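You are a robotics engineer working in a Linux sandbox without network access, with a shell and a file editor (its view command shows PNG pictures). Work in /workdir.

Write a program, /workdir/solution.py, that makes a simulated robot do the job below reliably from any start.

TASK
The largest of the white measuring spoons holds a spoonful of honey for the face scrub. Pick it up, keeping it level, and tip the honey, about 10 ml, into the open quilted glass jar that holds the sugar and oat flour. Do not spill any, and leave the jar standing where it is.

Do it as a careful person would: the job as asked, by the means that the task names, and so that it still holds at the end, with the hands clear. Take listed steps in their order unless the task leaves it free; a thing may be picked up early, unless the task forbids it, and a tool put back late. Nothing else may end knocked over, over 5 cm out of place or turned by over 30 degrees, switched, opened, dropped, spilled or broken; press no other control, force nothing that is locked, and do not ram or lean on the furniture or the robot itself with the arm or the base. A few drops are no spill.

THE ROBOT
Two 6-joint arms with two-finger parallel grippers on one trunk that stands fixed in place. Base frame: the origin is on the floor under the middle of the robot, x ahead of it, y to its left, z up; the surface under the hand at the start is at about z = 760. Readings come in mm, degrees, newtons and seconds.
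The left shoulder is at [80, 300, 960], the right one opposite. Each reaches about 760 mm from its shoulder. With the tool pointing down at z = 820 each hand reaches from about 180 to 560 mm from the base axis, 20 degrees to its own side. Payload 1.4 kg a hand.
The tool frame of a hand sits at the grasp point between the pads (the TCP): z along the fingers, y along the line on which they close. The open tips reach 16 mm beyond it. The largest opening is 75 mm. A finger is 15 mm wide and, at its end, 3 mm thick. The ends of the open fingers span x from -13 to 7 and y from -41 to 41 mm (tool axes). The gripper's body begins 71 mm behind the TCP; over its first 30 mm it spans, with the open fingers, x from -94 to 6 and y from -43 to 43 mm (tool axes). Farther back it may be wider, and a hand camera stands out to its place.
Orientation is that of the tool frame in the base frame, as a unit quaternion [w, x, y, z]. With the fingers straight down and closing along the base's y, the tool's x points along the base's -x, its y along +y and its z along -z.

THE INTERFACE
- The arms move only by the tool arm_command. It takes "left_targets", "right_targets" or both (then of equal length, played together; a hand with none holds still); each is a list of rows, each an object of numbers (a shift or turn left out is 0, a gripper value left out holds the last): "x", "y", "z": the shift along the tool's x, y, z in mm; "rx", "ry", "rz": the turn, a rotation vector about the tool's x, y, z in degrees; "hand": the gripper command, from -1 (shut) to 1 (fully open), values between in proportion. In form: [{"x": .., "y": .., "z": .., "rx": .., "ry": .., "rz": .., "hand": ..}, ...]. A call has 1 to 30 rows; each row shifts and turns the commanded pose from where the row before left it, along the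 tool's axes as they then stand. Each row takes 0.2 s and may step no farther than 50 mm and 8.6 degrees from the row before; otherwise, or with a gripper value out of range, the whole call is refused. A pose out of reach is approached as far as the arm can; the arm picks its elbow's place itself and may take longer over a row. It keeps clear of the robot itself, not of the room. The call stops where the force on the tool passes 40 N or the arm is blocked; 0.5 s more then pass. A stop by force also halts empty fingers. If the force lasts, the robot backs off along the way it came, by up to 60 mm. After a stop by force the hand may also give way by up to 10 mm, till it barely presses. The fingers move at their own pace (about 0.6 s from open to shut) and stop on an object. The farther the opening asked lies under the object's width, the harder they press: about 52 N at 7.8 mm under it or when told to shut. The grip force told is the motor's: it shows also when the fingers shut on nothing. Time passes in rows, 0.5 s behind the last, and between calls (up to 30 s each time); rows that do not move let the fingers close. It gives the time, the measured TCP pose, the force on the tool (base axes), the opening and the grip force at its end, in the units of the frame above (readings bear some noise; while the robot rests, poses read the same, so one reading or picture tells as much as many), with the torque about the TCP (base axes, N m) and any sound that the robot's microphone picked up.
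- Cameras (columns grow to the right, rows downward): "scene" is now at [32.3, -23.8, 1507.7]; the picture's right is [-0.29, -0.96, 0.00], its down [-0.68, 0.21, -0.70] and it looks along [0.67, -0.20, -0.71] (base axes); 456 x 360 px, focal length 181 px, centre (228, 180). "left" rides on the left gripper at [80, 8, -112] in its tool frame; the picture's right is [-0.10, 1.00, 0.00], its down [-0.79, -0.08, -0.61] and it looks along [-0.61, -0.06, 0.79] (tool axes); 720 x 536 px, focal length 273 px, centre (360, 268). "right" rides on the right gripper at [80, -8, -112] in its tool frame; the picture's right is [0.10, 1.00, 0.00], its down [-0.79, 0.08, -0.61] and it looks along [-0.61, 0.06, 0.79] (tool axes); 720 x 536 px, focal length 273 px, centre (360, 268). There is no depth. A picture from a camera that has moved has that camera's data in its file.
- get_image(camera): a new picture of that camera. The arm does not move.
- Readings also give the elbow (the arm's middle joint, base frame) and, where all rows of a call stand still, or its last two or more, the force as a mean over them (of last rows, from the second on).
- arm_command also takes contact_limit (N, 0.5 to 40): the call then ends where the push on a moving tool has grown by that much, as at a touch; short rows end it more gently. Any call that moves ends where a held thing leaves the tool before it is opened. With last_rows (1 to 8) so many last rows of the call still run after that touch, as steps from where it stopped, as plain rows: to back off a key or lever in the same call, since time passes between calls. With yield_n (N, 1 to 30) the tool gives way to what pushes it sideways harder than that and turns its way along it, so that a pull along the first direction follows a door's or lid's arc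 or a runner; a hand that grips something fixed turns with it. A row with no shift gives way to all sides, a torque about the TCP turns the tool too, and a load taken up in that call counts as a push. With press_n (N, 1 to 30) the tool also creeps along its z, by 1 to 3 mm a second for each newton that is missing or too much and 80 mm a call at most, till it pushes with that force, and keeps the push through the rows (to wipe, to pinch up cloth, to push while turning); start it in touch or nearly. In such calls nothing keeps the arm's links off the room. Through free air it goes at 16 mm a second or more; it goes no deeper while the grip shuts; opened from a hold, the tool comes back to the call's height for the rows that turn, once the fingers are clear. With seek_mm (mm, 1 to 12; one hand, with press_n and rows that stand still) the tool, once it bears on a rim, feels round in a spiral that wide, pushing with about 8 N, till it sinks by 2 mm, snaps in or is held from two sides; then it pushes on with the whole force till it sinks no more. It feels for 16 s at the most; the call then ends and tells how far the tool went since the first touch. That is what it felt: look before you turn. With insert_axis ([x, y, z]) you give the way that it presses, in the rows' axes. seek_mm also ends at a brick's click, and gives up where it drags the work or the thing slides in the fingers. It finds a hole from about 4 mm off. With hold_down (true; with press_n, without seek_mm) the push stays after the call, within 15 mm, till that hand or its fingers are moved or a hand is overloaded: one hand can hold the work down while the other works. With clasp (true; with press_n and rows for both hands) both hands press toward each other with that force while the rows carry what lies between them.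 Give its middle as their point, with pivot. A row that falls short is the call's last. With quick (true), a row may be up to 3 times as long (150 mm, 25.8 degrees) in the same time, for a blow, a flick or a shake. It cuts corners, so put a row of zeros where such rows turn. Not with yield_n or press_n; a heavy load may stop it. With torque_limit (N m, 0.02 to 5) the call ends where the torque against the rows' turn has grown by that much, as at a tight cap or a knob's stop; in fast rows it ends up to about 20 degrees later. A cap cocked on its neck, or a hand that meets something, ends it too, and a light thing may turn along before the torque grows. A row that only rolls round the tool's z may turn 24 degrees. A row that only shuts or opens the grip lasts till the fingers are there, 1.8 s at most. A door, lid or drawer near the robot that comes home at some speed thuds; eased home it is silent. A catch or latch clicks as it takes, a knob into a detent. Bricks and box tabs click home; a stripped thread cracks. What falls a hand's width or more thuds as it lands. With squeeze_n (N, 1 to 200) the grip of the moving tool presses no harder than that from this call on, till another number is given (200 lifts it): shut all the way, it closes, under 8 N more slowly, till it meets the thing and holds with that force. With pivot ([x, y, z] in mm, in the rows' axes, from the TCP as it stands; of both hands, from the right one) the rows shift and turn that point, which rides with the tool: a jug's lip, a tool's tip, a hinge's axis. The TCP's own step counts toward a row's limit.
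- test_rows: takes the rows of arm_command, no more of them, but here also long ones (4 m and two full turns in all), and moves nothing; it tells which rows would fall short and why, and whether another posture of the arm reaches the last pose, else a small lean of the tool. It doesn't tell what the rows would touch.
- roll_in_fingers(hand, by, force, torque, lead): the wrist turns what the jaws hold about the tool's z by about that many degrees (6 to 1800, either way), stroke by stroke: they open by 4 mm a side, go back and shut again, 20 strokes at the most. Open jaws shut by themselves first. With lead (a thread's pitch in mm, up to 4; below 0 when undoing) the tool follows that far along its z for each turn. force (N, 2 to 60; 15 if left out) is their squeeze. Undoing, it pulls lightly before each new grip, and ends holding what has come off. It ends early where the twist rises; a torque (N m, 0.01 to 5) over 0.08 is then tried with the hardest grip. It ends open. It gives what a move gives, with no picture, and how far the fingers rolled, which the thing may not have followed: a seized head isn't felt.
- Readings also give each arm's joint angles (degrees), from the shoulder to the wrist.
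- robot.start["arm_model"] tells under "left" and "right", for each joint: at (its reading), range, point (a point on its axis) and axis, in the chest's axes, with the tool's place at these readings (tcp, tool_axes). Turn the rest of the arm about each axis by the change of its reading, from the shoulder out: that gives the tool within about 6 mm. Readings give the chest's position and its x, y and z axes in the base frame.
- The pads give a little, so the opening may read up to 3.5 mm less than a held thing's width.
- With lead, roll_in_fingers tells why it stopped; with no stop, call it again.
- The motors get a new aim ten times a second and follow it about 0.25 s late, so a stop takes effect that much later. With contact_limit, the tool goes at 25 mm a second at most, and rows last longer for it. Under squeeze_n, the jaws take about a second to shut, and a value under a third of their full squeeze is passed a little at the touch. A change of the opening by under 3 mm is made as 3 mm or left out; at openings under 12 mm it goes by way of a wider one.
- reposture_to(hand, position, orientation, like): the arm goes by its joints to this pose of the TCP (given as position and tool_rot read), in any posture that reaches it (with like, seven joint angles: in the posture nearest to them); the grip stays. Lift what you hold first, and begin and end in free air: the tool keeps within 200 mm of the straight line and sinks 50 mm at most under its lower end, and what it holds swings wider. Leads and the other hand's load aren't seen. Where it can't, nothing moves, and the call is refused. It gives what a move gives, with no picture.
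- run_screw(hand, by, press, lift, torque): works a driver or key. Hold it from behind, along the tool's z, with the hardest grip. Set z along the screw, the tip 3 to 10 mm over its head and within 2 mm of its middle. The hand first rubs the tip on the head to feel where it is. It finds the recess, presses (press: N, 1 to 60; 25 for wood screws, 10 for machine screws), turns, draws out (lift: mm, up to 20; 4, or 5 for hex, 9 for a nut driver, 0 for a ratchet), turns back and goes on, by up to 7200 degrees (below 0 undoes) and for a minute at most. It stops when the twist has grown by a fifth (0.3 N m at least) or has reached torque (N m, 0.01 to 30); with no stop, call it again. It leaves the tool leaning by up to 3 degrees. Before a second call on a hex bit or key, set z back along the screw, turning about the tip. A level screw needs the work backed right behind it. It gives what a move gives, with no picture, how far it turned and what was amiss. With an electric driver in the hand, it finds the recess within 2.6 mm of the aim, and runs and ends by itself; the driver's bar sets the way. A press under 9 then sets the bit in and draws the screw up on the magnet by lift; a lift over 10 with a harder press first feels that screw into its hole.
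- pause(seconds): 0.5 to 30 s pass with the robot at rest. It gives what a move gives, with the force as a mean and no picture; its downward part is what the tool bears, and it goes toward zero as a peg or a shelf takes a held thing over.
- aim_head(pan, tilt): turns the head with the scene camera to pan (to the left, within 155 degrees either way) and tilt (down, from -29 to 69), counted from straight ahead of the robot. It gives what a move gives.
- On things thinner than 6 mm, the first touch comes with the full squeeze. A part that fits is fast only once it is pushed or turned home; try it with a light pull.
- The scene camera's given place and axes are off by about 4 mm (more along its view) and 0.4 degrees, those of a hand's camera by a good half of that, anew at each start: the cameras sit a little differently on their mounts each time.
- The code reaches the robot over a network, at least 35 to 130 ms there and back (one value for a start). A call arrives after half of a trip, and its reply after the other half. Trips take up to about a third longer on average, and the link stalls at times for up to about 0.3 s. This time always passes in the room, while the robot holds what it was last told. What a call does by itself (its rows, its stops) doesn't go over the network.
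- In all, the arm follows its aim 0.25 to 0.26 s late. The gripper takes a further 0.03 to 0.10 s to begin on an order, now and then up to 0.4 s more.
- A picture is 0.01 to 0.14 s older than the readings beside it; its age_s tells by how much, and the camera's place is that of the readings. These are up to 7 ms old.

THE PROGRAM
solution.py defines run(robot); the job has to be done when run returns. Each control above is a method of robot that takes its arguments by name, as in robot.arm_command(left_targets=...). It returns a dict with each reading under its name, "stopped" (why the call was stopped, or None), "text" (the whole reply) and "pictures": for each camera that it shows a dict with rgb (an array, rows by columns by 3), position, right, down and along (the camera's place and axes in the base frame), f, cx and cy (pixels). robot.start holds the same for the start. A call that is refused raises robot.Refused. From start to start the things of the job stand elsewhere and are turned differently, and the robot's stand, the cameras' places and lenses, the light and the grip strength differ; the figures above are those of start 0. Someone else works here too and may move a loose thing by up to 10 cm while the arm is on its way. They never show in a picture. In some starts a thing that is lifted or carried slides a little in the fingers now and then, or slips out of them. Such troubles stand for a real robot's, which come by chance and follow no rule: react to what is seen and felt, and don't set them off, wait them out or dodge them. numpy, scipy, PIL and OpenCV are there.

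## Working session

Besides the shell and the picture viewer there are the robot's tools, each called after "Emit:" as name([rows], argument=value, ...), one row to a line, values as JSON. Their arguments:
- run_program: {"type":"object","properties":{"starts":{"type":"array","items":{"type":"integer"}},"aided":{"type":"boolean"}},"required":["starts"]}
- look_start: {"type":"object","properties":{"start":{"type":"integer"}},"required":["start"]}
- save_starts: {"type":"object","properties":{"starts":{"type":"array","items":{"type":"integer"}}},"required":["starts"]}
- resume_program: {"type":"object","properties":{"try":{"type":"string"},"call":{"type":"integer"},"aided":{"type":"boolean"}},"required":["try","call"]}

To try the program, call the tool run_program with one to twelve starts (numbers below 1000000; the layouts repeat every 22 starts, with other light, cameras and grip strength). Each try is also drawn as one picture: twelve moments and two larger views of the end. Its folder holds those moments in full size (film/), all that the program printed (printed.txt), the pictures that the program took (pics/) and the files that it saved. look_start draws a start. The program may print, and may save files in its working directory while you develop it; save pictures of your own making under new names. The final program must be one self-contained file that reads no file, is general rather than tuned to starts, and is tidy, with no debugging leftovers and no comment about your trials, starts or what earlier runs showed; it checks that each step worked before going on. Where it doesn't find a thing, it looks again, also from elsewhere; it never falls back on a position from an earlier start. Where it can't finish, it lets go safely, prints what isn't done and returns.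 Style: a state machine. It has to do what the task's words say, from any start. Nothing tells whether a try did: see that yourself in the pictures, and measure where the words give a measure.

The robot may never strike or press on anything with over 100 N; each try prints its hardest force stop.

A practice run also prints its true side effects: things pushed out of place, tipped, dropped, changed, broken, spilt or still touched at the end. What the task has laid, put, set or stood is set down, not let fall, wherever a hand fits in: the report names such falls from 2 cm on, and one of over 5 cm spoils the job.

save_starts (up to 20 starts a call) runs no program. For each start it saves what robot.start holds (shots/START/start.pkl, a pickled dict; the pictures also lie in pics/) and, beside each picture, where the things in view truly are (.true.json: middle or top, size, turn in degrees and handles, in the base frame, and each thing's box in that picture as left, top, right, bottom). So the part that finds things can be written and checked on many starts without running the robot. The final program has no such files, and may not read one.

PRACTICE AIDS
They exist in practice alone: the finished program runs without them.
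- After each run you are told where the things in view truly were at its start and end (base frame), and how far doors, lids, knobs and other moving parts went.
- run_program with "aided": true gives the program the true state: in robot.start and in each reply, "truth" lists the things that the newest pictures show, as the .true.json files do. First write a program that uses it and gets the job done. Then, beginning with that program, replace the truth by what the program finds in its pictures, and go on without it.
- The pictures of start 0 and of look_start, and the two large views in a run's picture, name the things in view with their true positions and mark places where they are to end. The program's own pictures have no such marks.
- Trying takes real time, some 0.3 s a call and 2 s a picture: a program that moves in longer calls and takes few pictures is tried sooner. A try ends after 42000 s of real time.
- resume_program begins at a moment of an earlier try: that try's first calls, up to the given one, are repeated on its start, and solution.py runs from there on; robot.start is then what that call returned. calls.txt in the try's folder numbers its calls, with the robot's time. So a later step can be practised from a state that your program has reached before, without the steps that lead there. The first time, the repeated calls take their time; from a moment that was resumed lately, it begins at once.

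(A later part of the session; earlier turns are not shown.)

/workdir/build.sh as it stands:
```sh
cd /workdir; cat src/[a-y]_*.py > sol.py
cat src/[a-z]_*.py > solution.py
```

```bash
cd /workdir && sed -n 856,1262p sol.py
```

```text
# --------------------------------------------------------------------------
# The job, as a state machine
# --------------------------------------------------------------------------
MOST_STEPS = 70
SPOON_SCORE = 0.51          # the least score for the spoon when it is looked for anywhere,
FOLLOW_SCORE = 0.3          # for the spoon where it is known to lie,
HELD_SCORE = 0.2            # for the spoon in the hand,
JAR_SCORE = 0.42            # for the jar's mouth
FOOT_SCORE = 0.72           # and for its foot


class Failure(Exception):
    """The job cannot be finished."""


def camera_pose(shot):
    axes = np.stack([shot["right"], shot["down"], shot["along"]], -1)
    return shift(shot["position"]) @ turn(Rotation.from_matrix(axes).as_rotvec(degrees=True))


class Job:
    """Each state is a method that does one step, checks it, and returns the next state."""

    def __init__(self, robot):
        self.robot = robot
        self.arm = Arm(robot)
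        shot = robot.start["pictures"]["right"]
        self.belief = Belief(np.linalg.inv(forward(self.arm.joints)) @ camera_pose(shot))
        self.views = []             # pictures that tell where the table is free
        self.room = None
        self.plan = None            # what the next state is to carry out
        self.grip = None            # the tool's pose in the frame of the spoon it holds
        self.spoon_sightings = self.jar_sightings = 0       # in a row, at the same place
        self.dead_end = False       # whether the last choice found no way to the spoon
        self.tipped = False         # whether the spoon hangs tipped over the jar
        self.visits = Counter()     # how often each state has been entered

    # ---- where things are ------------------------------------------------
    @property
    def tool(self):
        return forward(self.arm.joints + self.belief.state[OFFSETS])

    @property
    def spoon(self):
        return self.belief.spoon(self.belief.state)

    @property
    def jar(self):
        return self.belief.jar(self.belief.state)

    @property
    def held_spoon(self):
        return self.tool @ np.linalg.inv(self.grip)

    def expect_spoon(self, pose):
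        self.belief.forget(SPOON_SPOT, [*place(pose)[:2], bearing(pose[:3, 0])])

    # ---- moving ----------------------------------------------------------
    def follow(self, tools):
        self.arm.follow(inverse(tools)[0] - self.belief.state[OFFSETS])

    def go(self, tool, pace):
        self.follow(straight(self.tool, tool, pace))

    def carry(self, spoon, pace):
        self.follow(straight(self.held_spoon, spoon, pace) @ self.grip)

    def settle(self, tool, tolerance=1.2):
        for _ in range(4):
            if length(place(tool) - place(self.tool)) < tolerance:
                return
            self.go(tool, 3)

    def swing(self, tool):
        """Go by the joints to a pose high over the table, keeping above the things."""
        start, end = inverse(np.stack([self.tool, tool]))[0]
        way = forward(np.linspace(start, end, 11))
        steps = 10 * step_between(way[:-1], way[1:])
        count = rows_for(length(steps[:, :3]).max(), length(steps[:, 3:]).max(), 28)
        way = forward(start + eased(count)[:, None] * (end - start))
        floor = min(SAFE_Z, lowest(self.tool), lowest(tool))
        self.follow(shift(np.outer(np.maximum(floor - lowest(way), 0), Z)) @ way)

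    def rise(self):
        """Take the hand up above the things, slowly at first."""
        height = place(self.tool)[2] - (TABLE_Z + BOWL_HEIGHT)
        below = shift(-height * Z) @ self.tool
        for goal, pace in ((20, 5), (HOVER, 15)):
            if height < goal - 5:
                self.go(raised(below, goal), pace)

    def land(self, tool_for, gap):
        """Bring the hand down to the spoon. Tell whether the things stayed where they were."""
        self.swing(raised(tool_for(self.spoon), HOVER))
        self.arm.fingers(gap)
        for height, pace in ((70, 12), (30, 8), (0, 4)):
            if not self.nothing_moved():
                return False
            self.go(raised(tool_for(self.spoon), height), pace)
        self.settle(tool_for(self.spoon))
        return self.nothing_moved()

    def take_hold(self, grip, squeeze, width):
        """Close the fingers softly, then firmly. Tell whether they hold a thing that wide."""
        self.arm.fingers(0, squeeze=7)
        self.arm.fingers(0, squeeze=squeeze)
        self.grip = grip if abs(self.arm.gap - width) < 4 else None
        return self.grip is not None

    def tilt(self, tilts):
        """Take the spoon through tilts over the jar, as far as the arm reaches."""
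        tools = pouring(self.jar, self.plan[0], tilts) @ self.grip
        tools = tools[slack(tools) > -1]
        if len(tools):
            lag = step_between(tools[0], self.tool)
            self.follow(tools @ nudge(np.outer(1 - eased(len(tools)), lag)))

    def level(self):
        """Bring the spoon back level over the jar, and let the last drop fall."""
        tilt = np.degrees(np.arccos(self.held_spoon[2, 2]))
        self.tilt(tilt * (1 - eased(45)))
        self.tipped = False
        self.arm.wait(2)

    def lay_down(self, spoon):
        """Lower the held spoon to a pose on the table."""
        self.expect_spoon(spoon)
        tool = raised(spoon @ landing_grip(self.grip), -1)
        self.go(raised(tool, 12), 10)
        self.go(tool, 2)
        self.settle(tool, 2)

    def put_spoon_away(self):
        """Lay the held spoon on a free part of the table."""
        if self.tipped:
            self.level()
        x, y, z = place(self.held_spoon)
        near, height = resting(x, y, bearing(self.held_spoon[:3, 0])), z - TABLE_Z - BOWL_HEIGHT
        if height > 35:
            self.rise()
            near, height = self.spoon, HOVER
        grip = landing_grip(self.grip)
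        goal = plan_put_down(self.room, near, grip, self.arm.gap + RELEASE)
        self.carry(raised(goal @ grip, height) @ np.linalg.inv(self.grip), 15)
        self.lay_down(goal)

    def let_go(self):
        """Open the fingers and take the hand up."""
        self.grip, self.tipped = None, False
        self.arm.fingers(min(self.arm.gap + RELEASE, FULL_GAP), squeeze=5)
        self.rise()

    # ---- looking ---------------------------------------------------------
    def take_picture(self):
        """A picture with the hand masked. A held spoon is checked, and masked as well."""
        shot = self.robot.get_image(camera="right")["pictures"]["right"]
        joints = inverse(camera_pose(shot) @ np.linalg.inv(self.belief.mount))[0]
        picture = Picture(shot, joints, self.arm.gap)
        self.belief.forget(WOBBLE)
        lens = self.belief.lens(self.belief.state)
        finger = FINGER_HULL + self.arm.gap / 2 * Y
        parts = [finger, finger * [1, -1, 1], PALM_HULL]
        if self.grip is not None:
            self.check_grip(picture, lens)
            parts.append(apply(np.linalg.inv(self.grip), SPOON_BODY))
        for part in parts:
            picture.open[picture.cover(apply(np.linalg.inv(lens), part))] = 0
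        return picture

    def check_grip(self, picture, lens):
        """See that the handle is still between the fingers, and how it sits there now."""
        if self.arm.gap < EMPTY_GAP:
            raise Blocked("the spoon has slipped out")
        grip, score = find_grip(picture, lens, self.grip)
        if score > HELD_SCORE and length(step_between(self.grip, grip)) > 3.5:
            self.grip = grip
        if hold_depth(self.grip) < 4.5 and not self.tipped and self.visits["pick"] < 4:
            raise Blocked("the spoon has slid to the fingertips")

    def camera(self, picture):
        return self.belief.camera(picture, self.belief.state)

    def spot_spoon(self, picture):
        pose, score = find_spoon(picture, self.camera(picture))
        if score > SPOON_SCORE:
            stayed = self.belief.see(picture, SPOON, Belief.spoon, SPOON_SPOT, pose)
            self.spoon_sightings = self.spoon_sightings * stayed + 1

    def spot_jar(self, picture):
        pose, score = find_jar(picture, self.camera(picture))
        if score > JAR_SCORE:
            stayed = self.belief.see(picture, JAR, Belief.jar, JAR_SPOT, pose)
            self.jar_sightings = self.jar_sightings * stayed + 1
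        return score > JAR_SCORE

    def look_down_on(self, points, side, distance):
        """Look at some points from above and from one side, and take in all that shows."""
        self.swing(viewpoint(points, bearing(points.mean(0) - BASE) + side, distance))
        picture = self.take_picture()
        self.belief.see_fingers(picture)
        self.spot_spoon(picture)
        self.spot_jar(picture)
        verdict = np.where(picture.things(), picture.open, -picture.open)
        to_camera = np.linalg.inv(self.camera(picture))
        if self.spoon_sightings:
            verdict[picture.cover(apply(to_camera @ self.spoon, SPOON_BODY))] = -1
        if self.jar_sightings:
            verdict[picture.cover(apply(to_camera @ self.jar, JAR_BODY))] = 0
        self.views.append((picture, verdict))

    def nothing_moved(self):
        """Follow the spoon from close by, and tell whether it and the jar are still in place."""
        picture = self.take_picture()
        camera = self.camera(picture)
        bowl = picture.trace(HONEY, np.linalg.inv(camera) @ self.spoon)[0]
        if picture.sample(picture.open, bowl).mean() > 0.6:
            heights, yaws = grid(np.arange(-3, 3.1, 0.75), np.arange(-4, 4.1, 1))
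            nearby = self.spoon @ shift(np.outer(heights, Z)) @ turn(Z, yaws)
            pose, score = picture.best(SPOON, camera, shifts(5, 1)[:, None] @ nearby)
            if not (score > FOLLOW_SCORE
                    and self.belief.see(picture, SPOON, Belief.spoon, SPOON_SPOT, pose)):
                return False
        jar = self.jar
        self.spot_jar(picture)
        return length(place(self.jar) - place(jar)) < 8

    def jar_in_place(self):
        """Tell whether the jar's foot shows, under the held spoon, where it should."""
        picture = self.take_picture()
        camera = self.camera(picture)
        facing = self.jar @ turn(Z, bearing(place(camera) - place(self.jar)))
        return picture.best(JAR_FOOT, camera, shifts(10, 1) @ facing)[1] > FOOT_SCORE

    def both_things(self):
        return np.vstack([apply(self.spoon, SPOON_BODY), apply(self.jar, JAR_BODY)])

    # ---- the states ------------------------------------------------------
    def search(self):
        """Look over the table, part by part, until the spoon and the jar have been seen."""
        self.rise()
        self.arm.fingers(FULL_GAP)
        self.views = []
        self.spoon_sightings = self.jar_sightings = 0
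        for reach, angle in ((520, 22), (680, 22), (400, 30), (560, 42), (560, 0)):
            spot = BASE * [1, 1, 0] + TABLE_Z * Z + reach * spoke(angle)
            self.look_down_on(spot[None], 0, 400)
            if self.spoon_sightings and self.jar_sightings:
                return self.survey
        raise Failure("the jar was not found" if self.spoon_sightings
                      else "no spoon with honey was found")

    def survey(self):
        """See both things from three sides, which also shows the arm's own errors."""
        for side in (-90, 90, 0):
            self.look_down_on(self.both_things(), side, 320)
        return self.choose if min(self.spoon_sightings, self.jar_sightings) >= 2 else self.relocate

    def relocate(self):
        """Find both things afresh, near where they were last."""
        self.rise()
        self.arm.fingers(FULL_GAP)
        self.spoon_sightings = self.jar_sightings = 0
        self.expect_spoon(self.spoon)
        for side in (45, -20, -80, 90):
            self.look_down_on(self.both_things(), side, 320)
            if min(self.spoon_sightings, self.jar_sightings) >= 2:
                return self.choose
        return self.search

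    def choose(self):
        """Take the handle if the hand can get at it; else bring the handle round first."""
        self.room = Room(self.views, self.belief, berth=8.5 if self.dead_end else 11)
        for planner, state in ((plan_pick, self.pick), (plan_fetch, self.fetch),
                               (plan_turn, self.turn_handle)):
            self.plan = planner(self.room, self.spoon)
            if self.plan is not None:
                self.dead_end = False
                return state
        if not self.dead_end:
            self.dead_end = True
            return self.relocate
        raise Failure("the hand cannot get at the spoon")

    def turn_handle(self):
        """Swing the handle round with the fingertips, while the bowl stays on the table."""
        stroke = self.plan
        if self.land(lambda spoon: pushing(spoon, stroke, 0), 0):
            self.follow(pushing(self.spoon, stroke, np.linspace(0, 1, 30)))
            self.go(raised(pushing(self.spoon, stroke, 0.93), 25), 5)
            self.expect_spoon(swung(self.spoon, stroke[-1]))
        return self.relocate

    def fetch(self):
        """Pinch the bowl from outside and move the spoon, level, to a better place."""
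        grip, goal, height = self.plan
        if not self.land(lambda spoon: spoon @ grip, BOWL_GAP):
            return self.relocate
        if self.take_hold(grip, 20, 2 * BOWL_RADIUS):
            self.go(raised(self.spoon @ grip, height), 3 + height / 20)
            self.follow(raised(straight(self.spoon, goal, 13) @ grip, height))
            self.lay_down(goal)
        self.let_go()
        return self.relocate

    def pick(self):
        """Take the spoon by its handle."""
        grip = self.plan
        if not self.land(lambda spoon: spoon @ grip, HANDLE_GAP):
            return self.relocate
        if not self.take_hold(grip, 45, HANDLE_WIDTH):
            self.let_go()
            return self.relocate
        return self.lift

    def lift(self):
        """Raise the spoon, level, above the jar's rim."""
        for height, pace in ((15, 3), (HOVER, 10)):
            self.go(raised(self.spoon @ self.grip, height), pace)
            self.take_picture()
        self.jar_sightings = 0
        return self.sight_jar

    def sight_jar(self):
        """Hold the spoon beside the jar and see where the jar stands now."""
        for attempt in range(4):
            self.carry(plan_jar_look(self.held_spoon, self.grip, self.jar, attempt), 12)
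            if self.spot_jar(self.take_picture()):
                return self.aim
        raise Failure("the jar was not found again")

    def aim(self):
        """Bring the level spoon over the jar's mouth, and see that the jar is still under it."""
        self.plan = plan_pour(self.room, self.jar, self.grip)
        if self.plan is None:
            raise Failure("the arm cannot tip the spoon over the jar")
        ready = pouring(self.jar, self.plan[0], 0)
        self.carry(ready, 10)
        self.settle(ready @ self.grip, 2)
        return self.tip if self.jar_in_place() or self.jar_sightings > 1 else self.sight_jar

    def tip(self):
        """Tip the spoon slowly, minding how it sits in the fingers, and let it drain."""
        self.tipped = True
        for tilts in np.array_split(np.linspace(0, self.plan[1], 72), 4):
            self.tilt(tilts)
            self.take_picture()
        self.arm.wait(6)
        return self.put_down

    def put_down(self):
        """Lay the spoon on the table and take the hand away."""
        self.put_spoon_away()
        self.let_go()
        return self.inspect if self.visits["tip"] else self.relocate

    def inspect(self):
        """See that the jar still stands and that the spoonful has left the spoon."""
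        self.arm.fingers(FULL_GAP)
        self.spoon_sightings = self.jar_sightings = 0
        for side in (0, 60, -60):
            self.look_down_on(self.both_things(), side, 320)
            if self.spoon_sightings and self.visits["tip"] > 1:
                raise Failure("the honey is still in the spoon")
            if self.spoon_sightings:
                return self.relocate
            if self.jar_sightings:
                return None
        raise Failure("the honey is poured, but the jar is not seen standing")

    def recover(self):
        """After a move was cut short, go on from what the hand holds."""
        if self.grip is None:
            self.rise()
        elif self.arm.gap > EMPTY_GAP:
            return self.put_down
        else:
            self.expect_spoon(self.held_spoon)
            self.let_go()
        return self.inspect if self.visits["tip"] else self.relocate

    def withdraw(self):
        """Leave things safe when the job cannot be finished."""
        if self.grip is not None:
            with suppress(Blocked):
                self.put_spoon_away()
        with suppress(Blocked):
            self.let_go()


def run(robot):
    job = Job(robot)
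    state = job.search
    try:
        for _ in range(MOST_STEPS):
            job.visits[state.__name__] += 1
            try:
                state = state()
            except Blocked as trouble:
                print(f"Trouble in {state.__name__}: {trouble}")
                state = job.recover
            if state is None:
                print("Done: the honey is in the jar.")
                return
        raise Failure("too many steps went wrong")
    except Failure as failure:
        job.withdraw()
        print("Not done: tipping the honey into the jar;", failure)
```

```bash
cd /workdir && sh build.sh && cat src/z_dev.py | head -70
```

```text
# ---- DEV ----
import sys, pickle, traceback
np.set_printoptions(suppress=True, precision=1, linewidth=200)
WATCH = []; LOG = []; TR = {}; CUR = {'s': '', 'job': None, 't': 0}; OUT = []
def say(*a): OUT.append(' '.join(map(str, a)))
class Spy:
    def __init__(s, r): s.r = r; s.start = r.start; s.Refused = r.Refused; s.tr(r.start)
    def __getattr__(s, n): return getattr(s.r, n)
    def tr(s, r):
        for t in r.get('truth') or []:
            o = TR.get(t['name'])
            if o and not t['name'].endswith('lid') and (t['name'] != 'large measuring spoon' or (CUR['job'].grip is None and CUR['s'] != 'turn_handle' and length(np.subtract(o['centre'], t['centre'])) > 8)) and length(np.subtract(o['centre'], t['centre'])) > 2: print('MOVED', CUR['s'], CUR['t'], t['name'], o['centre'], t['centre']); say('MOVED', t['name'])
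            TR[t['name']] = t
    def inhand(s, r):
        j = CUR['job']; sp = [t for t in r.get('truth') or [] if t['name'] == 'large measuring spoon']
        if j.grip is None or not sp: CUR['rel'] = None; return
        q = inverse(shift(r['right_position']) @ turn(Rotation.from_quat(np.roll(r['right_tool_rot'], -1)).as_rotvec(degrees=True)))[0]
        h = forward(q + j.belief.state[OFFSETS]) @ np.linalg.inv(j.grip)
        rel = np.append(sp[0]['centre'] - apply(h, np.array([[-44.3, 0, -8.9]]))[0], sp[0]['tilt'] - np.degrees(np.arccos(min(1, h[2, 2]))))
        if CUR.get('rel') is not None and CUR.get('g') is j.grip and (abs(rel - CUR['rel']) > [9, 9, 5, 3.5]).any(): print('SLIP?', CUR['s'], CUR['t'], CUR['rel'], rel); say('SLIP?', CUR['t'], rel)
        CUR['rel'] = rel; CUR['g'] = j.grip
    def arm_command(s, **k):
        r = s.r.arm_command(**k); CUR['t'] = r['time_s']; CUR['F'] = r['right_wrist_force']
        s.tr(r); s.inhand(r); tl = TR['large measuring spoon']['tilt']
        if tl > 6 and not CUR['job'].visits['tip']: print('TILT', CUR['s'], CUR['t'], tl, 'gap', r['right_finger_gap']); tag = CUR['s']; CUR['s'] = 'tilt'; s.get_image(camera='right'); CUR['s'] = tag
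        if CUR['s'] in WATCH:
            sp = [t for t in r.get('truth') or [] if t['name'] == 'large measuring spoon']; j = CUR['job']
            say('  cmd', CUR['t'], 'tip', place(forward(inverse(shift(r['right_position']) @ turn(Rotation.from_quat(np.roll(r['right_tool_rot'], -1)).as_rotvec(degrees=True)))[0] + j.belief.state[OFFSETS]) @ shift(16 * Z)), 'F', CUR['F'], sp and ('bowl', sp[0]['centre'] + 44.3 * spoke(sp[0]['yaw']), sp[0]['yaw'], sp[0]['tilt']))
        ex = [l for l in r['text'].split('\n') if not l.startswith(('time_s', 'left_', 'right_', 'chest', 'head', 'right joints', 'left joints'))]
        if ex: print('TEXT', CUR['s'], CUR['t'], ex); say('TEXT', ex)
        return r
    def get_image(s, **k):
        r = s.r.get_image(**k); s.tr(r); j = CUR['job']; sp = ([t for t in r.get('truth') or [] if t['name'] == 'large measuring spoon'] or [None])[0]
        LOG.append(dict(kind='pic', tag=CUR['s'], pic=r['pictures'][k['camera']], truth=list(TR.values()), joints=j.arm.joints, gap=j.arm.gap, state=j.belief.state.copy(), spread=j.belief.spread.copy(), mount=j.belief.mount, grip=j.grip))
        b = j.spoon if j.grip is None else j.held_spoon
        say('pic', len(LOG) - 1, CUR['t'], 'tcp', place(j.tool), 'gap', j.arm.gap, 'bel', apply(b, np.array([[-44.3, 0, -8.9]]))[0], '%.0f %.0f' % (bearing(b[:3, 0]), np.degrees(np.arccos(min(1, b[2, 2])))), 'true', sp and (sp['centre'], sp['yaw'], sp['tilt']))
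        return r
def _wrap(n):
    f = getattr(Job, n)
    def g(self):
        CUR['s'] = n; CUR['job'] = self; say('==', n, CUR['t']); CUR.setdefault('seq', []).append(n); return f(self)
    g.__name__ = n; setattr(Job, n, g)
_names = list(Job.__dict__)
for _n in _names[_names.index('search'):]:
    if callable(Job.__dict__[_n]) and Job.__dict__[_n].__code__.co_argcount == 1: _wrap(_n)
def _spy(owner, n, fmt):
    f = owner[n] if isinstance(owner, dict) else getattr(owner, n)
    def g(*a, **k):
        r = f(*a, **k); OUT[-1] += ' ' + fmt(a, r); return r
    owner.__setitem__(n, g) if isinstance(owner, dict) else setattr(owner, n, g)
_spy(globals(), 'find_spoon', lambda a, r: 'S%.2f' % r[1]); _spy(globals(), 'find_jar', lambda a, r: 'J%.2f' % r[1])
_spy(Belief, 'fit', lambda a, r: '(%.1f)' % r[2]); _spy(globals(), 'plan_pour', lambda a, r: str(r))
_spy(globals(), 'plan_fetch', lambda a, r: str(r and (place(r[1]), round(bearing(r[1][:3, 0])), r[2], 'grip', round(bearing(r[0][:3, 2])))))
_spy(globals(), 'plan_turn', lambda a, r: str(r and r[1:]))
_best = Picture.best
_spy(globals(), 'find_grip', lambda a, r: 'G%.2f%s' % (r[1], step_between(a[2], r[0])))
def _b(self, o, c, p, h=0):
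    r = _best(self, o, c, p, h)
    if sys._getframe(1).f_code.co_name not in ('find_spoon', 'find_jar', 'find_grip', '<genexpr>'): OUT[-1] += ' T%.2f' % r[1]
    return r
Picture.best = _b
_run = run
def run(robot):
    try: _run(Spy(robot))
    except Exception: traceback.print_exc(); print(traceback.format_exc()[-600:])
    print(*CUR.get('seq', [])); open('trace.txt', 'w').write('\n'.join(OUT) + '\n'); pickle.dump(LOG, open('log.pkl', 'wb'))
```

Emit:
run_program(starts=[55000,55001,55002,55003,55004,55005,55006,55007,55008,55009,55010], aided=true)

```text
start 55000: the program ran to its end; ended at 150 s after 55 calls; force stops 0; side effects: none; picture: runs/020_start55000/film.png
truly, at the start (base frame, mm): large measuring spoon middle [451.0, -85.0, 769.0], turned -10.0 degrees; quilted glass jar middle [561.0, 1.0, 811.0], turned -90.0 degrees; vanilla cap middle [510.0, 295.0, 858.0], turned -78.0 degrees; vanilla extract bottle middle [510.0, 295.0, 811.0], turned -78.0 degrees; mixing spatula middle [520.0, -225.0, 762.0], turned -12.0 degrees; small measuring spoon middle [541.0, -349.0, 765.0], turned -2.0 degrees; metal screw band middle [535.0, 199.0, 768.0], turned -60.0 degrees; medium measuring spoon middle [559.0, -300.0, 766.0], turned 7.0 degrees; flat metal lid middle [535.0, 198.0, 761.0], turned -76.0 degrees; lavender oil bottle middle [585.0, 365.0, 800.0], turned -80.0 degrees; honey bottle middle [566.0, 91.0, 788.0], turned -66.0 degrees; kitchen scale middle [525.0, -525.0, 769.0], turned -90.0 degrees; gift jar lid middle [505.0, 550.0, 811.0], turned -90.0 degrees; small gift jar middle [505.0, 550.0, 788.0], turned -90.0 degrees; kitchen scale tare button middle [439.0, -580.0, 779.0], slid to -0.0 (shut 0.0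, open 2.0); honey cap middle [643.0, 125.0, 788.0], turned -66.0 degrees
truly, at the end (base frame, mm): large measuring spoon middle [452.0, -85.0, 769.0], turned -10.0 degrees; quilted glass jar middle [561.0, 1.0, 811.0], turned -90.0 degrees; vanilla cap middle [510.0, 295.0, 858.0], turned -78.0 degrees; vanilla extract bottle middle [510.0, 295.0, 811.0], turned -78.0 degrees; metal screw band middle [535.0, 199.0, 768.0], turned -60.0 degrees; flat metal lid middle [535.0, 198.0, 761.0], turned -76.0 degrees; lavender oil bottle middle [585.0, 365.0, 800.0], turned -80.0 degrees; mixing spatula middle [520.0, -225.0, 762.0], turned -12.0 degrees; honey bottle middle [566.0, 91.0, 788.0], turned -66.0 degrees; gift jar lid middle [505.0, 550.0, 811.0], turned -90.0 degrees; small gift jar middle [505.0, 550.0, 788.0], turned -90.0 degrees; medium measuring spoon middle [559.0, -300.0, 766.0], turned 7.0 degrees; honey cap middle [643.0, 125.0, 788.0], turned -66.0 degrees; honey flip lid middle [655.0, 130.0, 789.0], turned to 0.0 degrees (shut 0.0, open 165.0); small measuring spoon middle [541.0, -349.0, 765.0], turned -2.0 degrees; brown sugar tub lid middle [735.0, 385.0, 832.0], turned -76.0 degrees
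truly, parts that move: kitchen scale tare button slides from 0 (shut) to 2 (open) mm: -0 at the start, -0 to -0 on the way, -0 at the end; honey flip lid turns from 0 (shut) to 165 (open) degrees: 0 at the start, 0 to 0 on the way, 0 at the end
Done: the honey is in the jar.
search survey choose pick lift sight_jar aim tip put_down inspect

start 55001: the program ran to its end; ended at 225 s after 92 calls; force stops 0; side effects: none; picture: runs/020_start55001/film.png
truly, at the start (base frame, mm): large measuring spoon middle [675.0, -145.0, 769.0], turned -133.0 degrees; quilted glass jar middle [561.0, -49.0, 811.0], turned -90.0 degrees; vanilla cap middle [510.0, 245.0, 858.0], turned -78.0 degrees; vanilla extract bottle middle [510.0, 245.0, 811.0], turned -78.0 degrees; mixing spatula middle [520.0, -275.0, 762.0], turned -12.0 degrees; lid middle [550.0, 385.0, 834.0], turned -105.0 degrees; lid middle [585.0, 315.0, 834.0], turned -80.0 degrees; tea tree oil bottle middle [550.0, 385.0, 800.0], turned -105.0 degrees; lavender oil bottle middle [585.0, 315.0, 800.0], turned -80.0 degrees; medium measuring spoon middle [559.0, -350.0, 766.0], turned 7.0 degrees; small measuring spoon middle [541.0, -399.0, 765.0], turned -2.0 degrees; gift jar lid middle [505.0, 500.0, 811.0], turned -90.0 degrees; metal screw band middle [535.0, 149.0, 768.0], turned -60.0 degrees; flat metal lid middle [535.0, 148.0, 761.0], turned -76.0 degrees; small gift jar middle [505.0, 500.0, 788.0], turned -90.0 degrees; honey bottle middle [566.0, 41.0, 788.0], turned -66.0 degrees
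truly, at the end (base frame, mm): large measuring spoon middle [299.0, -236.0, 769.0], turned -57.0 degrees; quilted glass jar middle [561.0, -49.0, 811.0], turned -90.0 degrees; vanilla cap middle [510.0, 245.0, 858.0], turned -78.0 degrees; vanilla extract bottle middle [510.0, 245.0, 811.0], turned -78.0 degrees; lid middle [550.0, 385.0, 834.0], turned -105.0 degrees; lid middle [585.0, 315.0, 834.0], turned -80.0 degrees; tea tree oil bottle middle [550.0, 385.0, 800.0], turned -105.0 degrees; lavender oil bottle middle [585.0, 315.0, 800.0], turned -80.0 degrees; metal screw band middle [535.0, 149.0, 768.0], turned -60.0 degrees; gift jar lid middle [505.0, 500.0, 811.0], turned -90.0 degrees; flat metal lid middle [535.0, 148.0, 761.0], turned -76.0 degrees; small gift jar middle [505.0, 500.0, 788.0], turned -90.0 degrees; mixing spatula middle [520.0, -275.0, 762.0], turned -12.0 degrees; medium measuring spoon middle [559.0, -350.0, 766.0], turned 7.0 degrees; small measuring spoon middle [541.0, -399.0, 765.0], turned -2.0 degrees; honey bottle middle [566.0, 41.0, 788.0], turned -66.0 degrees
truly, parts that move: honey flip lid turns from 0 (shut) to 165 (open) degrees: 0 at the start, 0 to 0 on the way, 0 at the end
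Done: the honey is in the jar.
search survey choose fetch relocate choose pick lift sight_jar aim tip put_down inspect

start 55002: the program ran to its end; ended at 149 s after 57 calls; force stops 0; side effects: none; picture: runs/020_start55002/film.png
truly, at the start (base frame, mm): large measuring spoon middle [537.0, -147.0, 769.0], turned 3.0 degrees; quilted glass jar middle [561.0, -49.0, 811.0], turned -90.0 degrees; vanilla cap middle [510.0, 245.0, 858.0], turned -78.0 degrees; vanilla extract bottle middle [510.0, 245.0, 811.0], turned -78.0 degrees; mixing spatula middle [520.0, -275.0, 762.0], turned -12.0 degrees; tea tree oil bottle middle [550.0, 385.0, 800.0], turned -105.0 degrees; lavender oil bottle middle [585.0, 315.0, 800.0], turned -80.0 degrees; medium measuring spoon middle [559.0, -350.0, 766.0], turned 7.0 degrees; small measuring spoon middle [541.0, -399.0, 765.0], turned -2.0 degrees; metal screw band middle [535.0, 149.0, 768.0], turned -60.0 degrees; gift jar lid middle [505.0, 500.0, 811.0], turned -90.0 degrees; flat metal lid middle [535.0, 148.0, 761.0], turned -76.0 degrees; small gift jar middle [505.0, 500.0, 788.0], turned -90.0 degrees; honey bottle middle [566.0, 41.0, 788.0], turned -66.0 degrees; kitchen scale middle [525.0, -575.0, 769.0], turned -90.0 degrees; brown sugar tub lid middle [735.0, 335.0, 832.0], turned -76.0 degrees
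truly, at the end (base frame, mm): large measuring spoon middle [536.0, -147.0, 769.0], turned 2.0 degrees; quilted glass jar middle [561.0, -49.0, 811.0], turned -90.0 degrees; vanilla cap middle [510.0, 245.0, 858.0], turned -78.0 degrees; vanilla extract bottle middle [510.0, 245.0, 811.0], turned -78.0 degrees; tea tree oil bottle middle [550.0, 385.0, 800.0], turned -105.0 degrees; lavender oil bottle middle [585.0, 315.0, 800.0], turned -80.0 degrees; metal screw band middle [535.0, 149.0, 768.0], turned -60.0 degrees; gift jar lid middle [505.0, 500.0, 811.0], turned -90.0 degrees; flat metal lid middle [535.0, 148.0, 761.0], turned -76.0 degrees; mixing spatula middle [520.0, -275.0, 762.0], turned -12.0 degrees; small gift jar middle [505.0, 500.0, 788.0], turned -90.0 degrees; honey bottle middle [566.0, 41.0, 788.0], turned -66.0 degrees; medium measuring spoon middle [559.0, -350.0, 766.0], turned 7.0 degrees; small measuring spoon middle [541.0, -399.0, 765.0], turned -2.0 degrees; honey cap middle [643.0, 75.0, 788.0], turned -66.0 degrees; honey flip lid middle [655.0, 80.0, 789.0], turned to 0.0 degrees (shut 0.0, open 165.0)
truly, parts that move: honey flip lid turns from 0 (shut) to 165 (open) degrees: 0 at the start, 0 to 0 on the way, 0 at the end
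Done: the honey is in the jar.
search survey choose pick lift sight_jar aim tip put_down inspect

start 55003: the program ran to its end; ended at 231 s after 87 calls; force stops 0; side effects: none; picture: runs/020_start55003/film.png
truly, at the start (base frame, mm): large measuring spoon middle [635.0, -71.0, 769.0], turned -155.0 degrees; quilted glass jar middle [511.0, 1.0, 811.0], turned -90.0 degrees; vanilla cap middle [460.0, 295.0, 858.0], turned -78.0 degrees; vanilla extract bottle middle [460.0, 295.0, 811.0], turned -78.0 degrees; lid middle [535.0, 365.0, 834.0], turned -80.0 degrees; small measuring spoon middle [491.0, -349.0, 765.0], turned -2.0 degrees; mixing spatula middle [470.0, -225.0, 762.0], turned -12.0 degrees; medium measuring spoon middle [509.0, -300.0, 766.0], turned 7.0 degrees; lid middle [500.0, 435.0, 834.0], turned -105.0 degrees; lavender oil bottle middle [535.0, 365.0, 800.0], turned -80.0 degrees; metal screw band middle [485.0, 199.0, 768.0], turned -60.0 degrees; flat metal lid middle [485.0, 198.0, 761.0], turned -76.0 degrees; tea tree oil bottle middle [500.0, 435.0, 800.0], turned -105.0 degrees; honey bottle middle [516.0, 91.0, 788.0], turned -66.0 degrees; kitchen scale middle [475.0, -525.0, 769.0], turned -90.0 degrees; gift jar lid middle [455.0, 550.0, 811.0], turned -90.0 degrees
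truly, at the end (base frame, mm): large measuring spoon middle [377.0, -100.0, 769.0], turned 117.0 degrees; quilted glass jar middle [511.0, 1.0, 811.0], turned -90.0 degrees; vanilla cap middle [460.0, 295.0, 858.0], turned -78.0 degrees; vanilla extract bottle middle [460.0, 295.0, 811.0], turned -78.0 degrees; lid middle [535.0, 365.0, 834.0], turned -80.0 degrees; lid middle [500.0, 435.0, 834.0], turned -105.0 degrees; lavender oil bottle middle [535.0, 365.0, 800.0], turned -80.0 degrees; metal screw band middle [485.0, 199.0, 768.0], turned -60.0 degrees; flat metal lid middle [485.0, 198.0, 761.0], turned -76.0 degrees; tea tree oil bottle middle [500.0, 435.0, 800.0], turned -105.0 degrees; mixing spatula middle [470.0, -225.0, 762.0], turned -12.0 degrees; honey bottle middle [516.0, 91.0, 788.0], turned -66.0 degrees; gift jar lid middle [455.0, 550.0, 811.0], turned -90.0 degrees; small gift jar middle [455.0, 550.0, 788.0], turned -90.0 degrees; honey cap middle [593.0, 125.0, 788.0], turned -66.0 degrees; honey flip lid middle [605.0, 130.0, 789.0], turned to 0.0 degrees (shut 0.0, open 165.0)
truly, parts that move: honey flip lid turns from 0 (shut) to 165 (open) degrees: 0 at the start, 0 to 0 on the way, 0 at the end
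Done: the honey is in the jar.
search survey choose fetch relocate choose pick lift sight_jar aim tip put_down inspect

start 55004: the program ran to its end; ended at 251 s after 111 calls; force stops 0; side effects: none; picture: runs/020_start55004/film.png
truly, at the start (base frame, mm): large measuring spoon middle [690.0, -70.0, 769.0], turned 126.0 degrees; quilted glass jar middle [513.0, -85.0, 811.0], turned 168.0 degrees; vanilla cap middle [510.0, 345.0, 858.0], turned -78.0 degrees; vanilla extract bottle middle [510.0, 345.0, 811.0], turned -78.0 degrees; metal screw band middle [535.0, 249.0, 768.0], turned -60.0 degrees; small measuring spoon middle [541.0, -299.0, 765.0], turned -2.0 degrees; flat metal lid middle [535.0, 248.0, 761.0], turned -76.0 degrees; medium measuring spoon middle [559.0, -250.0, 766.0], turned 7.0 degrees; mixing spatula middle [520.0, -175.0, 762.0], turned -12.0 degrees; lid middle [550.0, 485.0, 834.0], turned -105.0 degrees; kitchen scale middle [525.0, -475.0, 769.0], turned -90.0 degrees; honey bottle middle [566.0, 141.0, 788.0], turned -66.0 degrees; tea tree oil bottle middle [550.0, 485.0, 800.0], turned -105.0 degrees; kitchen scale tare button middle [439.0, -530.0, 779.0], slid to -0.0 (shut 0.0, open 2.0); honey cap middle [643.0, 175.0, 788.0], turned -66.0 degrees; honey flip lid middle [655.0, 180.0, 789.0], turned to 0.0 degrees (shut 0.0, open 165.0)
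truly, at the end (base frame, mm): large measuring spoon middle [357.0, -6.0, 769.0], turned 39.0 degrees; quilted glass jar middle [513.0, -85.0, 811.0], turned 168.0 degrees; vanilla cap middle [510.0, 345.0, 858.0], turned -78.0 degrees; vanilla extract bottle middle [510.0, 345.0, 811.0], turned -78.0 degrees; metal screw band middle [535.0, 249.0, 768.0], turned -60.0 degrees; flat metal lid middle [535.0, 248.0, 761.0], turned -76.0 degrees; lid middle [585.0, 415.0, 834.0], turned -80.0 degrees; lavender oil bottle middle [585.0, 415.0, 800.0], turned -80.0 degrees; lid middle [550.0, 485.0, 834.0], turned -105.0 degrees; honey bottle middle [566.0, 141.0, 788.0], turned -66.0 degrees; tea tree oil bottle middle [550.0, 485.0, 800.0], turned -105.0 degrees; honey cap middle [643.0, 175.0, 788.0], turned -66.0 degrees; mixing spatula middle [520.0, -175.0, 762.0], turned -12.0 degrees; honey flip lid middle [655.0, 180.0, 789.0], turned to 0.0 degrees (shut 0.0, open 165.0); gift jar lid middle [505.0, 600.0, 811.0], turned -90.0 degrees; small gift jar middle [505.0, 600.0, 788.0], turned -90.0 degrees
truly, parts that move: kitchen scale tare button slides from 0 (shut) to 2 (open) mm: -0 at the start, -0 to -0 on the way, -0 at the end; honey flip lid turns from 0 (shut) to 165 (open) degrees: 0 at the start, 0 to 0 on the way, 0 at the end
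TILT turn_handle 54.2 10 gap 0.0
Done: the honey is in the jar.
search survey choose turn_handle relocate choose fetch relocate choose pick lift sight_jar aim tip put_down inspect

start 55005: the program ran to its end; ended at 214 s after 90 calls; force stops 0; side effects: none; picture: runs/020_start55005/film.png
truly, at the start (base frame, mm): large measuring spoon middle [655.0, -138.0, 769.0], turned 99.0 degrees; quilted glass jar middle [455.0, -138.0, 811.0], turned 62.0 degrees; vanilla cap middle [510.0, 245.0, 858.0], turned -78.0 degrees; vanilla extract bottle middle [510.0, 245.0, 811.0], turned -78.0 degrees; mixing spatula middle [520.0, -275.0, 762.0], turned -12.0 degrees; tea tree oil bottle middle [550.0, 385.0, 800.0], turned -105.0 degrees; lavender oil bottle middle [585.0, 315.0, 800.0], turned -80.0 degrees; medium measuring spoon middle [559.0, -350.0, 766.0], turned 7.0 degrees; small measuring spoon middle [541.0, -399.0, 765.0], turned -2.0 degrees; metal screw band middle [535.0, 149.0, 768.0], turned -60.0 degrees; flat metal lid middle [535.0, 148.0, 761.0], turned -76.0 degrees; gift jar lid middle [505.0, 500.0, 811.0], turned -90.0 degrees; small gift jar middle [505.0, 500.0, 788.0], turned -90.0 degrees; honey bottle middle [566.0, 41.0, 788.0], turned -66.0 degrees; kitchen scale middle [525.0, -575.0, 769.0], turned -90.0 degrees; brown sugar tub lid middle [735.0, 335.0, 832.0], turned -76.0 degrees
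truly, at the end (base frame, mm): large measuring spoon middle [349.0, -375.0, 769.0], turned 69.0 degrees; quilted glass jar middle [455.0, -138.0, 811.0], turned 62.0 degrees; vanilla cap middle [510.0, 245.0, 858.0], turned -78.0 degrees; vanilla extract bottle middle [510.0, 245.0, 811.0], turned -78.0 degrees; tea tree oil bottle middle [550.0, 385.0, 800.0], turned -105.0 degrees; lavender oil bottle middle [585.0, 315.0, 800.0], turned -80.0 degrees; metal screw band middle [535.0, 149.0, 768.0], turned -60.0 degrees; gift jar lid middle [505.0, 500.0, 811.0], turned -90.0 degrees; flat metal lid middle [535.0, 148.0, 761.0], turned -76.0 degrees; small gift jar middle [505.0, 500.0, 788.0], turned -90.0 degrees; mixing spatula middle [520.0, -275.0, 762.0], turned -12.0 degrees; medium measuring spoon middle [559.0, -350.0, 766.0], turned 7.0 degrees; small measuring spoon middle [541.0, -399.0, 765.0], turned -2.0 degrees; honey bottle middle [566.0, 41.0, 788.0], turned -66.0 degrees; brown sugar tub lid middle [735.0, 335.0, 832.0], turned -76.0 degrees; eucalyptus oil bottle middle [465.0, 625.0, 800.0], turned -70.0 degrees
truly, parts that move: honey flip lid turns from 0 (shut) to 165 (open) degrees: 0 at the start, 0 to 0 on the way, 0 at the end; kitchen scale tare button slides from 0 (shut) to 2 (open) mm: -0 at the start, -0 to -0 on the way, -0 at the end
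Done: the honey is in the jar.
search survey choose fetch relocate choose pick lift sight_jar aim tip put_down inspect

start 55006: the program ran to its end; ended at 243 s after 99 calls; force stops 0; side effects: none; picture: runs/020_start55006/film.png
truly, at the start (base frame, mm): large measuring spoon middle [647.0, -7.0, 769.0], turned 137.0 degrees; quilted glass jar middle [511.0, 51.0, 811.0], turned -90.0 degrees; vanilla cap middle [460.0, 345.0, 858.0], turned -78.0 degrees; vanilla extract bottle middle [460.0, 345.0, 811.0], turned -78.0 degrees; small measuring spoon middle [491.0, -299.0, 765.0], turned -2.0 degrees; metal screw band middle [485.0, 249.0, 768.0], turned -60.0 degrees; flat metal lid middle [485.0, 248.0, 761.0], turned -76.0 degrees; medium measuring spoon middle [509.0, -250.0, 766.0], turned 7.0 degrees; mixing spatula middle [470.0, -175.0, 762.0], turned -12.0 degrees; lid middle [500.0, 485.0, 834.0], turned -105.0 degrees; honey bottle middle [516.0, 141.0, 788.0], turned -66.0 degrees; kitchen scale middle [475.0, -475.0, 769.0], turned -90.0 degrees; tea tree oil bottle middle [500.0, 485.0, 800.0], turned -105.0 degrees; honey cap middle [593.0, 175.0, 788.0], turned -66.0 degrees; kitchen scale tare button middle [389.0, -530.0, 779.0], slid to -0.0 (shut 0.0, open 2.0); gift jar lid middle [455.0, 600.0, 811.0], turned -90.0 degrees
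truly, at the end (base frame, mm): large measuring spoon middle [432.0, -92.0, 769.0], turned 15.0 degrees; quilted glass jar middle [511.0, 51.0, 811.0], turned -90.0 degrees; vanilla cap middle [460.0, 345.0, 858.0], turned -78.0 degrees; vanilla extract bottle middle [460.0, 345.0, 811.0], turned -78.0 degrees; metal screw band middle [485.0, 249.0, 768.0], turned -60.0 degrees; flat metal lid middle [485.0, 248.0, 761.0], turned -76.0 degrees; lid middle [535.0, 415.0, 834.0], turned -80.0 degrees; lavender oil bottle middle [535.0, 415.0, 800.0], turned -80.0 degrees; lid middle [500.0, 485.0, 834.0], turned -105.0 degrees; honey bottle middle [516.0, 141.0, 788.0], turned -66.0 degrees; tea tree oil bottle middle [500.0, 485.0, 800.0], turned -105.0 degrees; mixing spatula middle [470.0, -175.0, 762.0], turned -12.0 degrees; honey cap middle [593.0, 175.0, 788.0], turned -66.0 degrees; honey flip lid middle [605.0, 180.0, 789.0], turned to 0.0 degrees (shut 0.0, open 165.0); medium measuring spoon middle [509.0, -250.0, 766.0], turned 7.0 degrees; small measuring spoon middle [491.0, -299.0, 765.0], turned -2.0 degrees
truly, parts that move: kitchen scale tare button slides from 0 (shut) to 2 (open) mm: -0 at the start, -0 to -0 on the way, -0 at the end; honey flip lid turns from 0 (shut) to 165 (open) degrees: 0 at the start, 0 to 0 on the way, 0 at the end
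Done: the honey is in the jar.
search survey choose turn_handle relocate choose fetch relocate choose pick lift sight_jar aim tip put_down inspect

start 55007: the program ran to its end; ended at 147 s after 56 calls; force stops 0; side effects: none; picture: runs/020_start55007/film.png
truly, at the start (base frame, mm): large measuring spoon middle [531.0, -122.0, 769.0], turned -39.0 degrees; quilted glass jar middle [561.0, 1.0, 811.0], turned -90.0 degrees; vanilla cap middle [510.0, 295.0, 858.0], turned -78.0 degrees; vanilla extract bottle middle [510.0, 295.0, 811.0], turned -78.0 degrees; mixing spatula middle [520.0, -225.0, 762.0], turned -12.0 degrees; small measuring spoon middle [541.0, -349.0, 765.0], turned -2.0 degrees; medium measuring spoon middle [559.0, -300.0, 766.0], turned 7.0 degrees; metal screw band middle [535.0, 199.0, 768.0], turned -60.0 degrees; flat metal lid middle [535.0, 198.0, 761.0], turned -76.0 degrees; lavender oil bottle middle [585.0, 365.0, 800.0], turned -80.0 degrees; honey bottle middle [566.0, 91.0, 788.0], turned -66.0 degrees; gift jar lid middle [505.0, 550.0, 811.0], turned -90.0 degrees; kitchen scale middle [525.0, -525.0, 769.0], turned -90.0 degrees; small gift jar middle [505.0, 550.0, 788.0], turned -90.0 degrees; kitchen scale tare button middle [439.0, -580.0, 779.0], slid to -0.0 (shut 0.0, open 2.0); honey cap middle [643.0, 125.0, 788.0], turned -66.0 degrees
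truly, at the end (base frame, mm): large measuring spoon middle [530.0, -123.0, 769.0], turned -40.0 degrees; quilted glass jar middle [561.0, 1.0, 811.0], turned -90.0 degrees; vanilla cap middle [510.0, 295.0, 858.0], turned -78.0 degrees; vanilla extract bottle middle [510.0, 295.0, 811.0], turned -78.0 degrees; lid middle [585.0, 365.0, 834.0], turned -80.0 degrees; metal screw band middle [535.0, 199.0, 768.0], turned -60.0 degrees; flat metal lid middle [535.0, 198.0, 761.0], turned -76.0 degrees; lavender oil bottle middle [585.0, 365.0, 800.0], turned -80.0 degrees; tea tree oil bottle middle [550.0, 435.0, 800.0], turned -105.0 degrees; mixing spatula middle [520.0, -225.0, 762.0], turned -12.0 degrees; medium measuring spoon middle [559.0, -300.0, 766.0], turned 7.0 degrees; honey bottle middle [566.0, 91.0, 788.0], turned -66.0 degrees; gift jar lid middle [505.0, 550.0, 811.0], turned -90.0 degrees; small gift jar middle [505.0, 550.0, 788.0], turned -90.0 degrees; small measuring spoon middle [541.0, -349.0, 765.0], turned -2.0 degrees; honey cap middle [643.0, 125.0, 788.0], turned -66.0 degrees
truly, parts that move: kitchen scale tare button slides from 0 (shut) to 2 (open) mm: -0 at the start, -0 to -0 on the way, -0 at the end; honey flip lid turns from 0 (shut) to 165 (open) degrees: 0 at the start, 0 to 0 on the way, 0 at the end
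Done: the honey is in the jar.
search survey choose pick lift sight_jar aim tip put_down inspect

start 55008: the program ran to its end; ended at 237 s after 99 calls; force stops 0; side effects: none; picture: runs/020_start55008/film.png
truly, at the start (base frame, mm): large measuring spoon middle [653.0, -70.0, 769.0], turned -148.0 degrees; quilted glass jar middle [611.0, 51.0, 811.0], turned -90.0 degrees; vanilla extract bottle middle [560.0, 345.0, 811.0], turned -78.0 degrees; metal screw band middle [585.0, 249.0, 768.0], turned -60.0 degrees; small measuring spoon middle [591.0, -299.0, 765.0], turned -2.0 degrees; flat metal lid middle [585.0, 248.0, 761.0], turned -76.0 degrees; mixing spatula middle [570.0, -175.0, 762.0], turned -12.0 degrees; medium measuring spoon middle [609.0, -250.0, 766.0], turned 7.0 degrees; kitchen scale tare button middle [489.0, -530.0, 779.0], slid to -0.0 (shut 0.0, open 2.0); kitchen scale middle [575.0, -475.0, 769.0], turned -90.0 degrees; lid middle [600.0, 485.0, 834.0], turned -105.0 degrees; honey bottle middle [616.0, 141.0, 788.0], turned -66.0 degrees; tea tree oil bottle middle [600.0, 485.0, 800.0], turned -105.0 degrees; honey cap middle [693.0, 175.0, 788.0], turned -66.0 degrees; gift jar lid middle [555.0, 600.0, 811.0], turned -90.0 degrees; honey flip lid middle [705.0, 180.0, 789.0], turned to 0.0 degrees (shut 0.0, open 165.0)
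truly, at the end (base frame, mm): large measuring spoon middle [355.0, -175.0, 769.0], turned -58.0 degrees; quilted glass jar middle [611.0, 51.0, 811.0], turned -90.0 degrees; vanilla extract bottle middle [560.0, 345.0, 811.0], turned -78.0 degrees; metal screw band middle [585.0, 249.0, 768.0], turned -60.0 degrees; flat metal lid middle [585.0, 248.0, 761.0], turned -76.0 degrees; mixing spatula middle [570.0, -175.0, 762.0], turned -12.0 degrees; lid middle [600.0, 485.0, 834.0], turned -105.0 degrees; medium measuring spoon middle [609.0, -250.0, 766.0], turned 7.0 degrees; honey bottle middle [616.0, 141.0, 788.0], turned -66.0 degrees; tea tree oil bottle middle [600.0, 485.0, 800.0], turned -105.0 degrees; small measuring spoon middle [591.0, -299.0, 765.0], turned -2.0 degrees; honey cap middle [693.0, 175.0, 788.0], turned -66.0 degrees; gift jar lid middle [555.0, 600.0, 811.0], turned -90.0 degrees; honey flip lid middle [705.0, 180.0, 789.0], turned to 0.0 degrees (shut 0.0, open 165.0); small gift jar middle [555.0, 600.0, 788.0], turned -90.0 degrees; kitchen scale middle [575.0, -475.0, 769.0], turned -90.0 degrees
truly, parts that move: kitchen scale tare button slides from 0 (shut) to 2 (open) mm: -0 at the start, -0 to -0 on the way, -0 at the end; honey flip lid turns from 0 (shut) to 165 (open) degrees: 0 at the start, 0 to 0 on the way, 0 at the end
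Done: the honey is in the jar.
search survey choose fetch relocate choose pick lift sight_jar aim tip put_down inspect

start 55009: the program ran to its end; ended at 147 s after 57 calls; force stops 0; side effects: none; picture: runs/020_start55009/film.png
truly, at the start (base frame, mm): large measuring spoon middle [498.0, -93.0, 769.0], turned -6.0 degrees; quilted glass jar middle [665.0, -70.0, 811.0], turned -1.0 degrees; vanilla cap middle [560.0, 295.0, 858.0], turned -78.0 degrees; vanilla extract bottle middle [560.0, 295.0, 811.0], turned -78.0 degrees; mixing spatula middle [570.0, -225.0, 762.0], turned -12.0 degrees; small measuring spoon middle [591.0, -349.0, 765.0], turned -2.0 degrees; metal screw band middle [585.0, 199.0, 768.0], turned -60.0 degrees; medium measuring spoon middle [609.0, -300.0, 766.0], turned 7.0 degrees; flat metal lid middle [585.0, 198.0, 761.0], turned -76.0 degrees; lavender oil bottle middle [635.0, 365.0, 800.0], turned -80.0 degrees; gift jar lid middle [555.0, 550.0, 811.0], turned -90.0 degrees; kitchen scale middle [575.0, -525.0, 769.0], turned -90.0 degrees; kitchen scale tare button middle [489.0, -580.0, 779.0], slid to -0.0 (shut 0.0, open 2.0); small gift jar middle [555.0, 550.0, 788.0], turned -90.0 degrees; honey bottle middle [616.0, 91.0, 788.0], turned -66.0 degrees; honey cap middle [693.0, 125.0, 788.0], turned -66.0 degrees
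truly, at the end (base frame, mm): large measuring spoon middle [496.0, -93.0, 769.0], turned -6.0 degrees; quilted glass jar middle [665.0, -70.0, 811.0], turned -1.0 degrees; vanilla cap middle [560.0, 295.0, 858.0], turned -78.0 degrees; vanilla extract bottle middle [560.0, 295.0, 811.0], turned -78.0 degrees; metal screw band middle [585.0, 199.0, 768.0], turned -60.0 degrees; flat metal lid middle [585.0, 198.0, 761.0], turned -76.0 degrees; honey bottle middle [616.0, 91.0, 788.0], turned -66.0 degrees; lavender oil bottle middle [635.0, 365.0, 800.0], turned -80.0 degrees; mixing spatula middle [570.0, -225.0, 762.0], turned -12.0 degrees; gift jar lid middle [555.0, 550.0, 811.0], turned -90.0 degrees; small gift jar middle [555.0, 550.0, 788.0], turned -90.0 degrees; honey cap middle [693.0, 125.0, 788.0], turned -66.0 degrees; honey flip lid middle [705.0, 130.0, 789.0], turned to 0.0 degrees (shut 0.0, open 165.0); brown sugar tub lid middle [785.0, 385.0, 832.0], turned -76.0 degrees; eucalyptus oil bottle middle [515.0, 675.0, 800.0], turned -70.0 degrees; brown sugar tub middle [785.0, 385.0, 798.0], turned -76.0 degrees
truly, parts that move: kitchen scale tare button slides from 0 (shut) to 2 (open) mm: -0 at the start, -0 to -0 on the way, -0 at the end; honey flip lid turns from 0 (shut) to 165 (open) degrees: 0 at the start, 0 to 0 on the way, 0 at the end
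Done: the honey is in the jar.
search survey choose pick lift sight_jar aim tip put_down inspect

start 55010: the program ran to its end; ended at 287 s after 126 calls; force stops 0; side effects: none; picture: runs/020_start55010/film.png
truly, at the start (base frame, mm): large measuring spoon middle [670.0, -202.0, 769.0], turned -144.0 degrees; quilted glass jar middle [511.0, -49.0, 811.0], turned -90.0 degrees; vanilla cap middle [460.0, 245.0, 858.0], turned -78.0 degrees; vanilla extract bottle middle [460.0, 245.0, 811.0], turned -78.0 degrees; mixing spatula middle [470.0, -275.0, 762.0], turned -12.0 degrees; lid middle [535.0, 315.0, 834.0], turned -80.0 degrees; tea tree oil bottle middle [500.0, 385.0, 800.0], turned -105.0 degrees; lavender oil bottle middle [535.0, 315.0, 800.0], turned -80.0 degrees; medium measuring spoon middle [509.0, -350.0, 766.0], turned 7.0 degrees; small measuring spoon middle [491.0, -399.0, 765.0], turned -2.0 degrees; metal screw band middle [485.0, 149.0, 768.0], turned -60.0 degrees; flat metal lid middle [485.0, 148.0, 761.0], turned -76.0 degrees; gift jar lid middle [455.0, 500.0, 811.0], turned -90.0 degrees; small gift jar middle [455.0, 500.0, 788.0], turned -90.0 degrees; brown sugar tub lid middle [685.0, 335.0, 832.0], turned -76.0 degrees; honey bottle middle [516.0, 41.0, 788.0], turned -66.0 degrees
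truly, at the end (base frame, mm): large measuring spoon middle [308.0, -284.0, 769.0], turned -67.0 degrees; quilted glass jar middle [511.0, -49.0, 811.0], turned -90.0 degrees; vanilla cap middle [460.0, 245.0, 858.0], turned -78.0 degrees; vanilla extract bottle middle [460.0, 245.0, 811.0], turned -78.0 degrees; lid middle [535.0, 315.0, 834.0], turned -80.0 degrees; tea tree oil bottle middle [500.0, 385.0, 800.0], turned -105.0 degrees; lavender oil bottle middle [535.0, 315.0, 800.0], turned -80.0 degrees; metal screw band middle [485.0, 149.0, 768.0], turned -60.0 degrees; flat metal lid middle [485.0, 148.0, 761.0], turned -76.0 degrees; gift jar lid middle [455.0, 500.0, 811.0], turned -90.0 degrees; small gift jar middle [455.0, 500.0, 788.0], turned -90.0 degrees; mixing spatula middle [470.0, -275.0, 762.0], turned -12.0 degrees; medium measuring spoon middle [509.0, -350.0, 766.0], turned 7.0 degrees; brown sugar tub lid middle [685.0, 335.0, 832.0], turned -76.0 degrees; small measuring spoon middle [491.0, -399.0, 765.0], turned -2.0 degrees; honey bottle middle [516.0, 41.0, 788.0], turned -66.0 degrees
truly, parts that move: honey flip lid turns from 0 (shut) to 165 (open) degrees: 0 at the start, 0 to 0 on the way, 0 at the end
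Trouble in lift: the spoon has slid to the fingertips
Done: the honey is in the jar.
search survey choose fetch relocate choose pick lift recover put_down relocate choose pick lift sight_jar aim sight_jar aim tip put_down inspect
```

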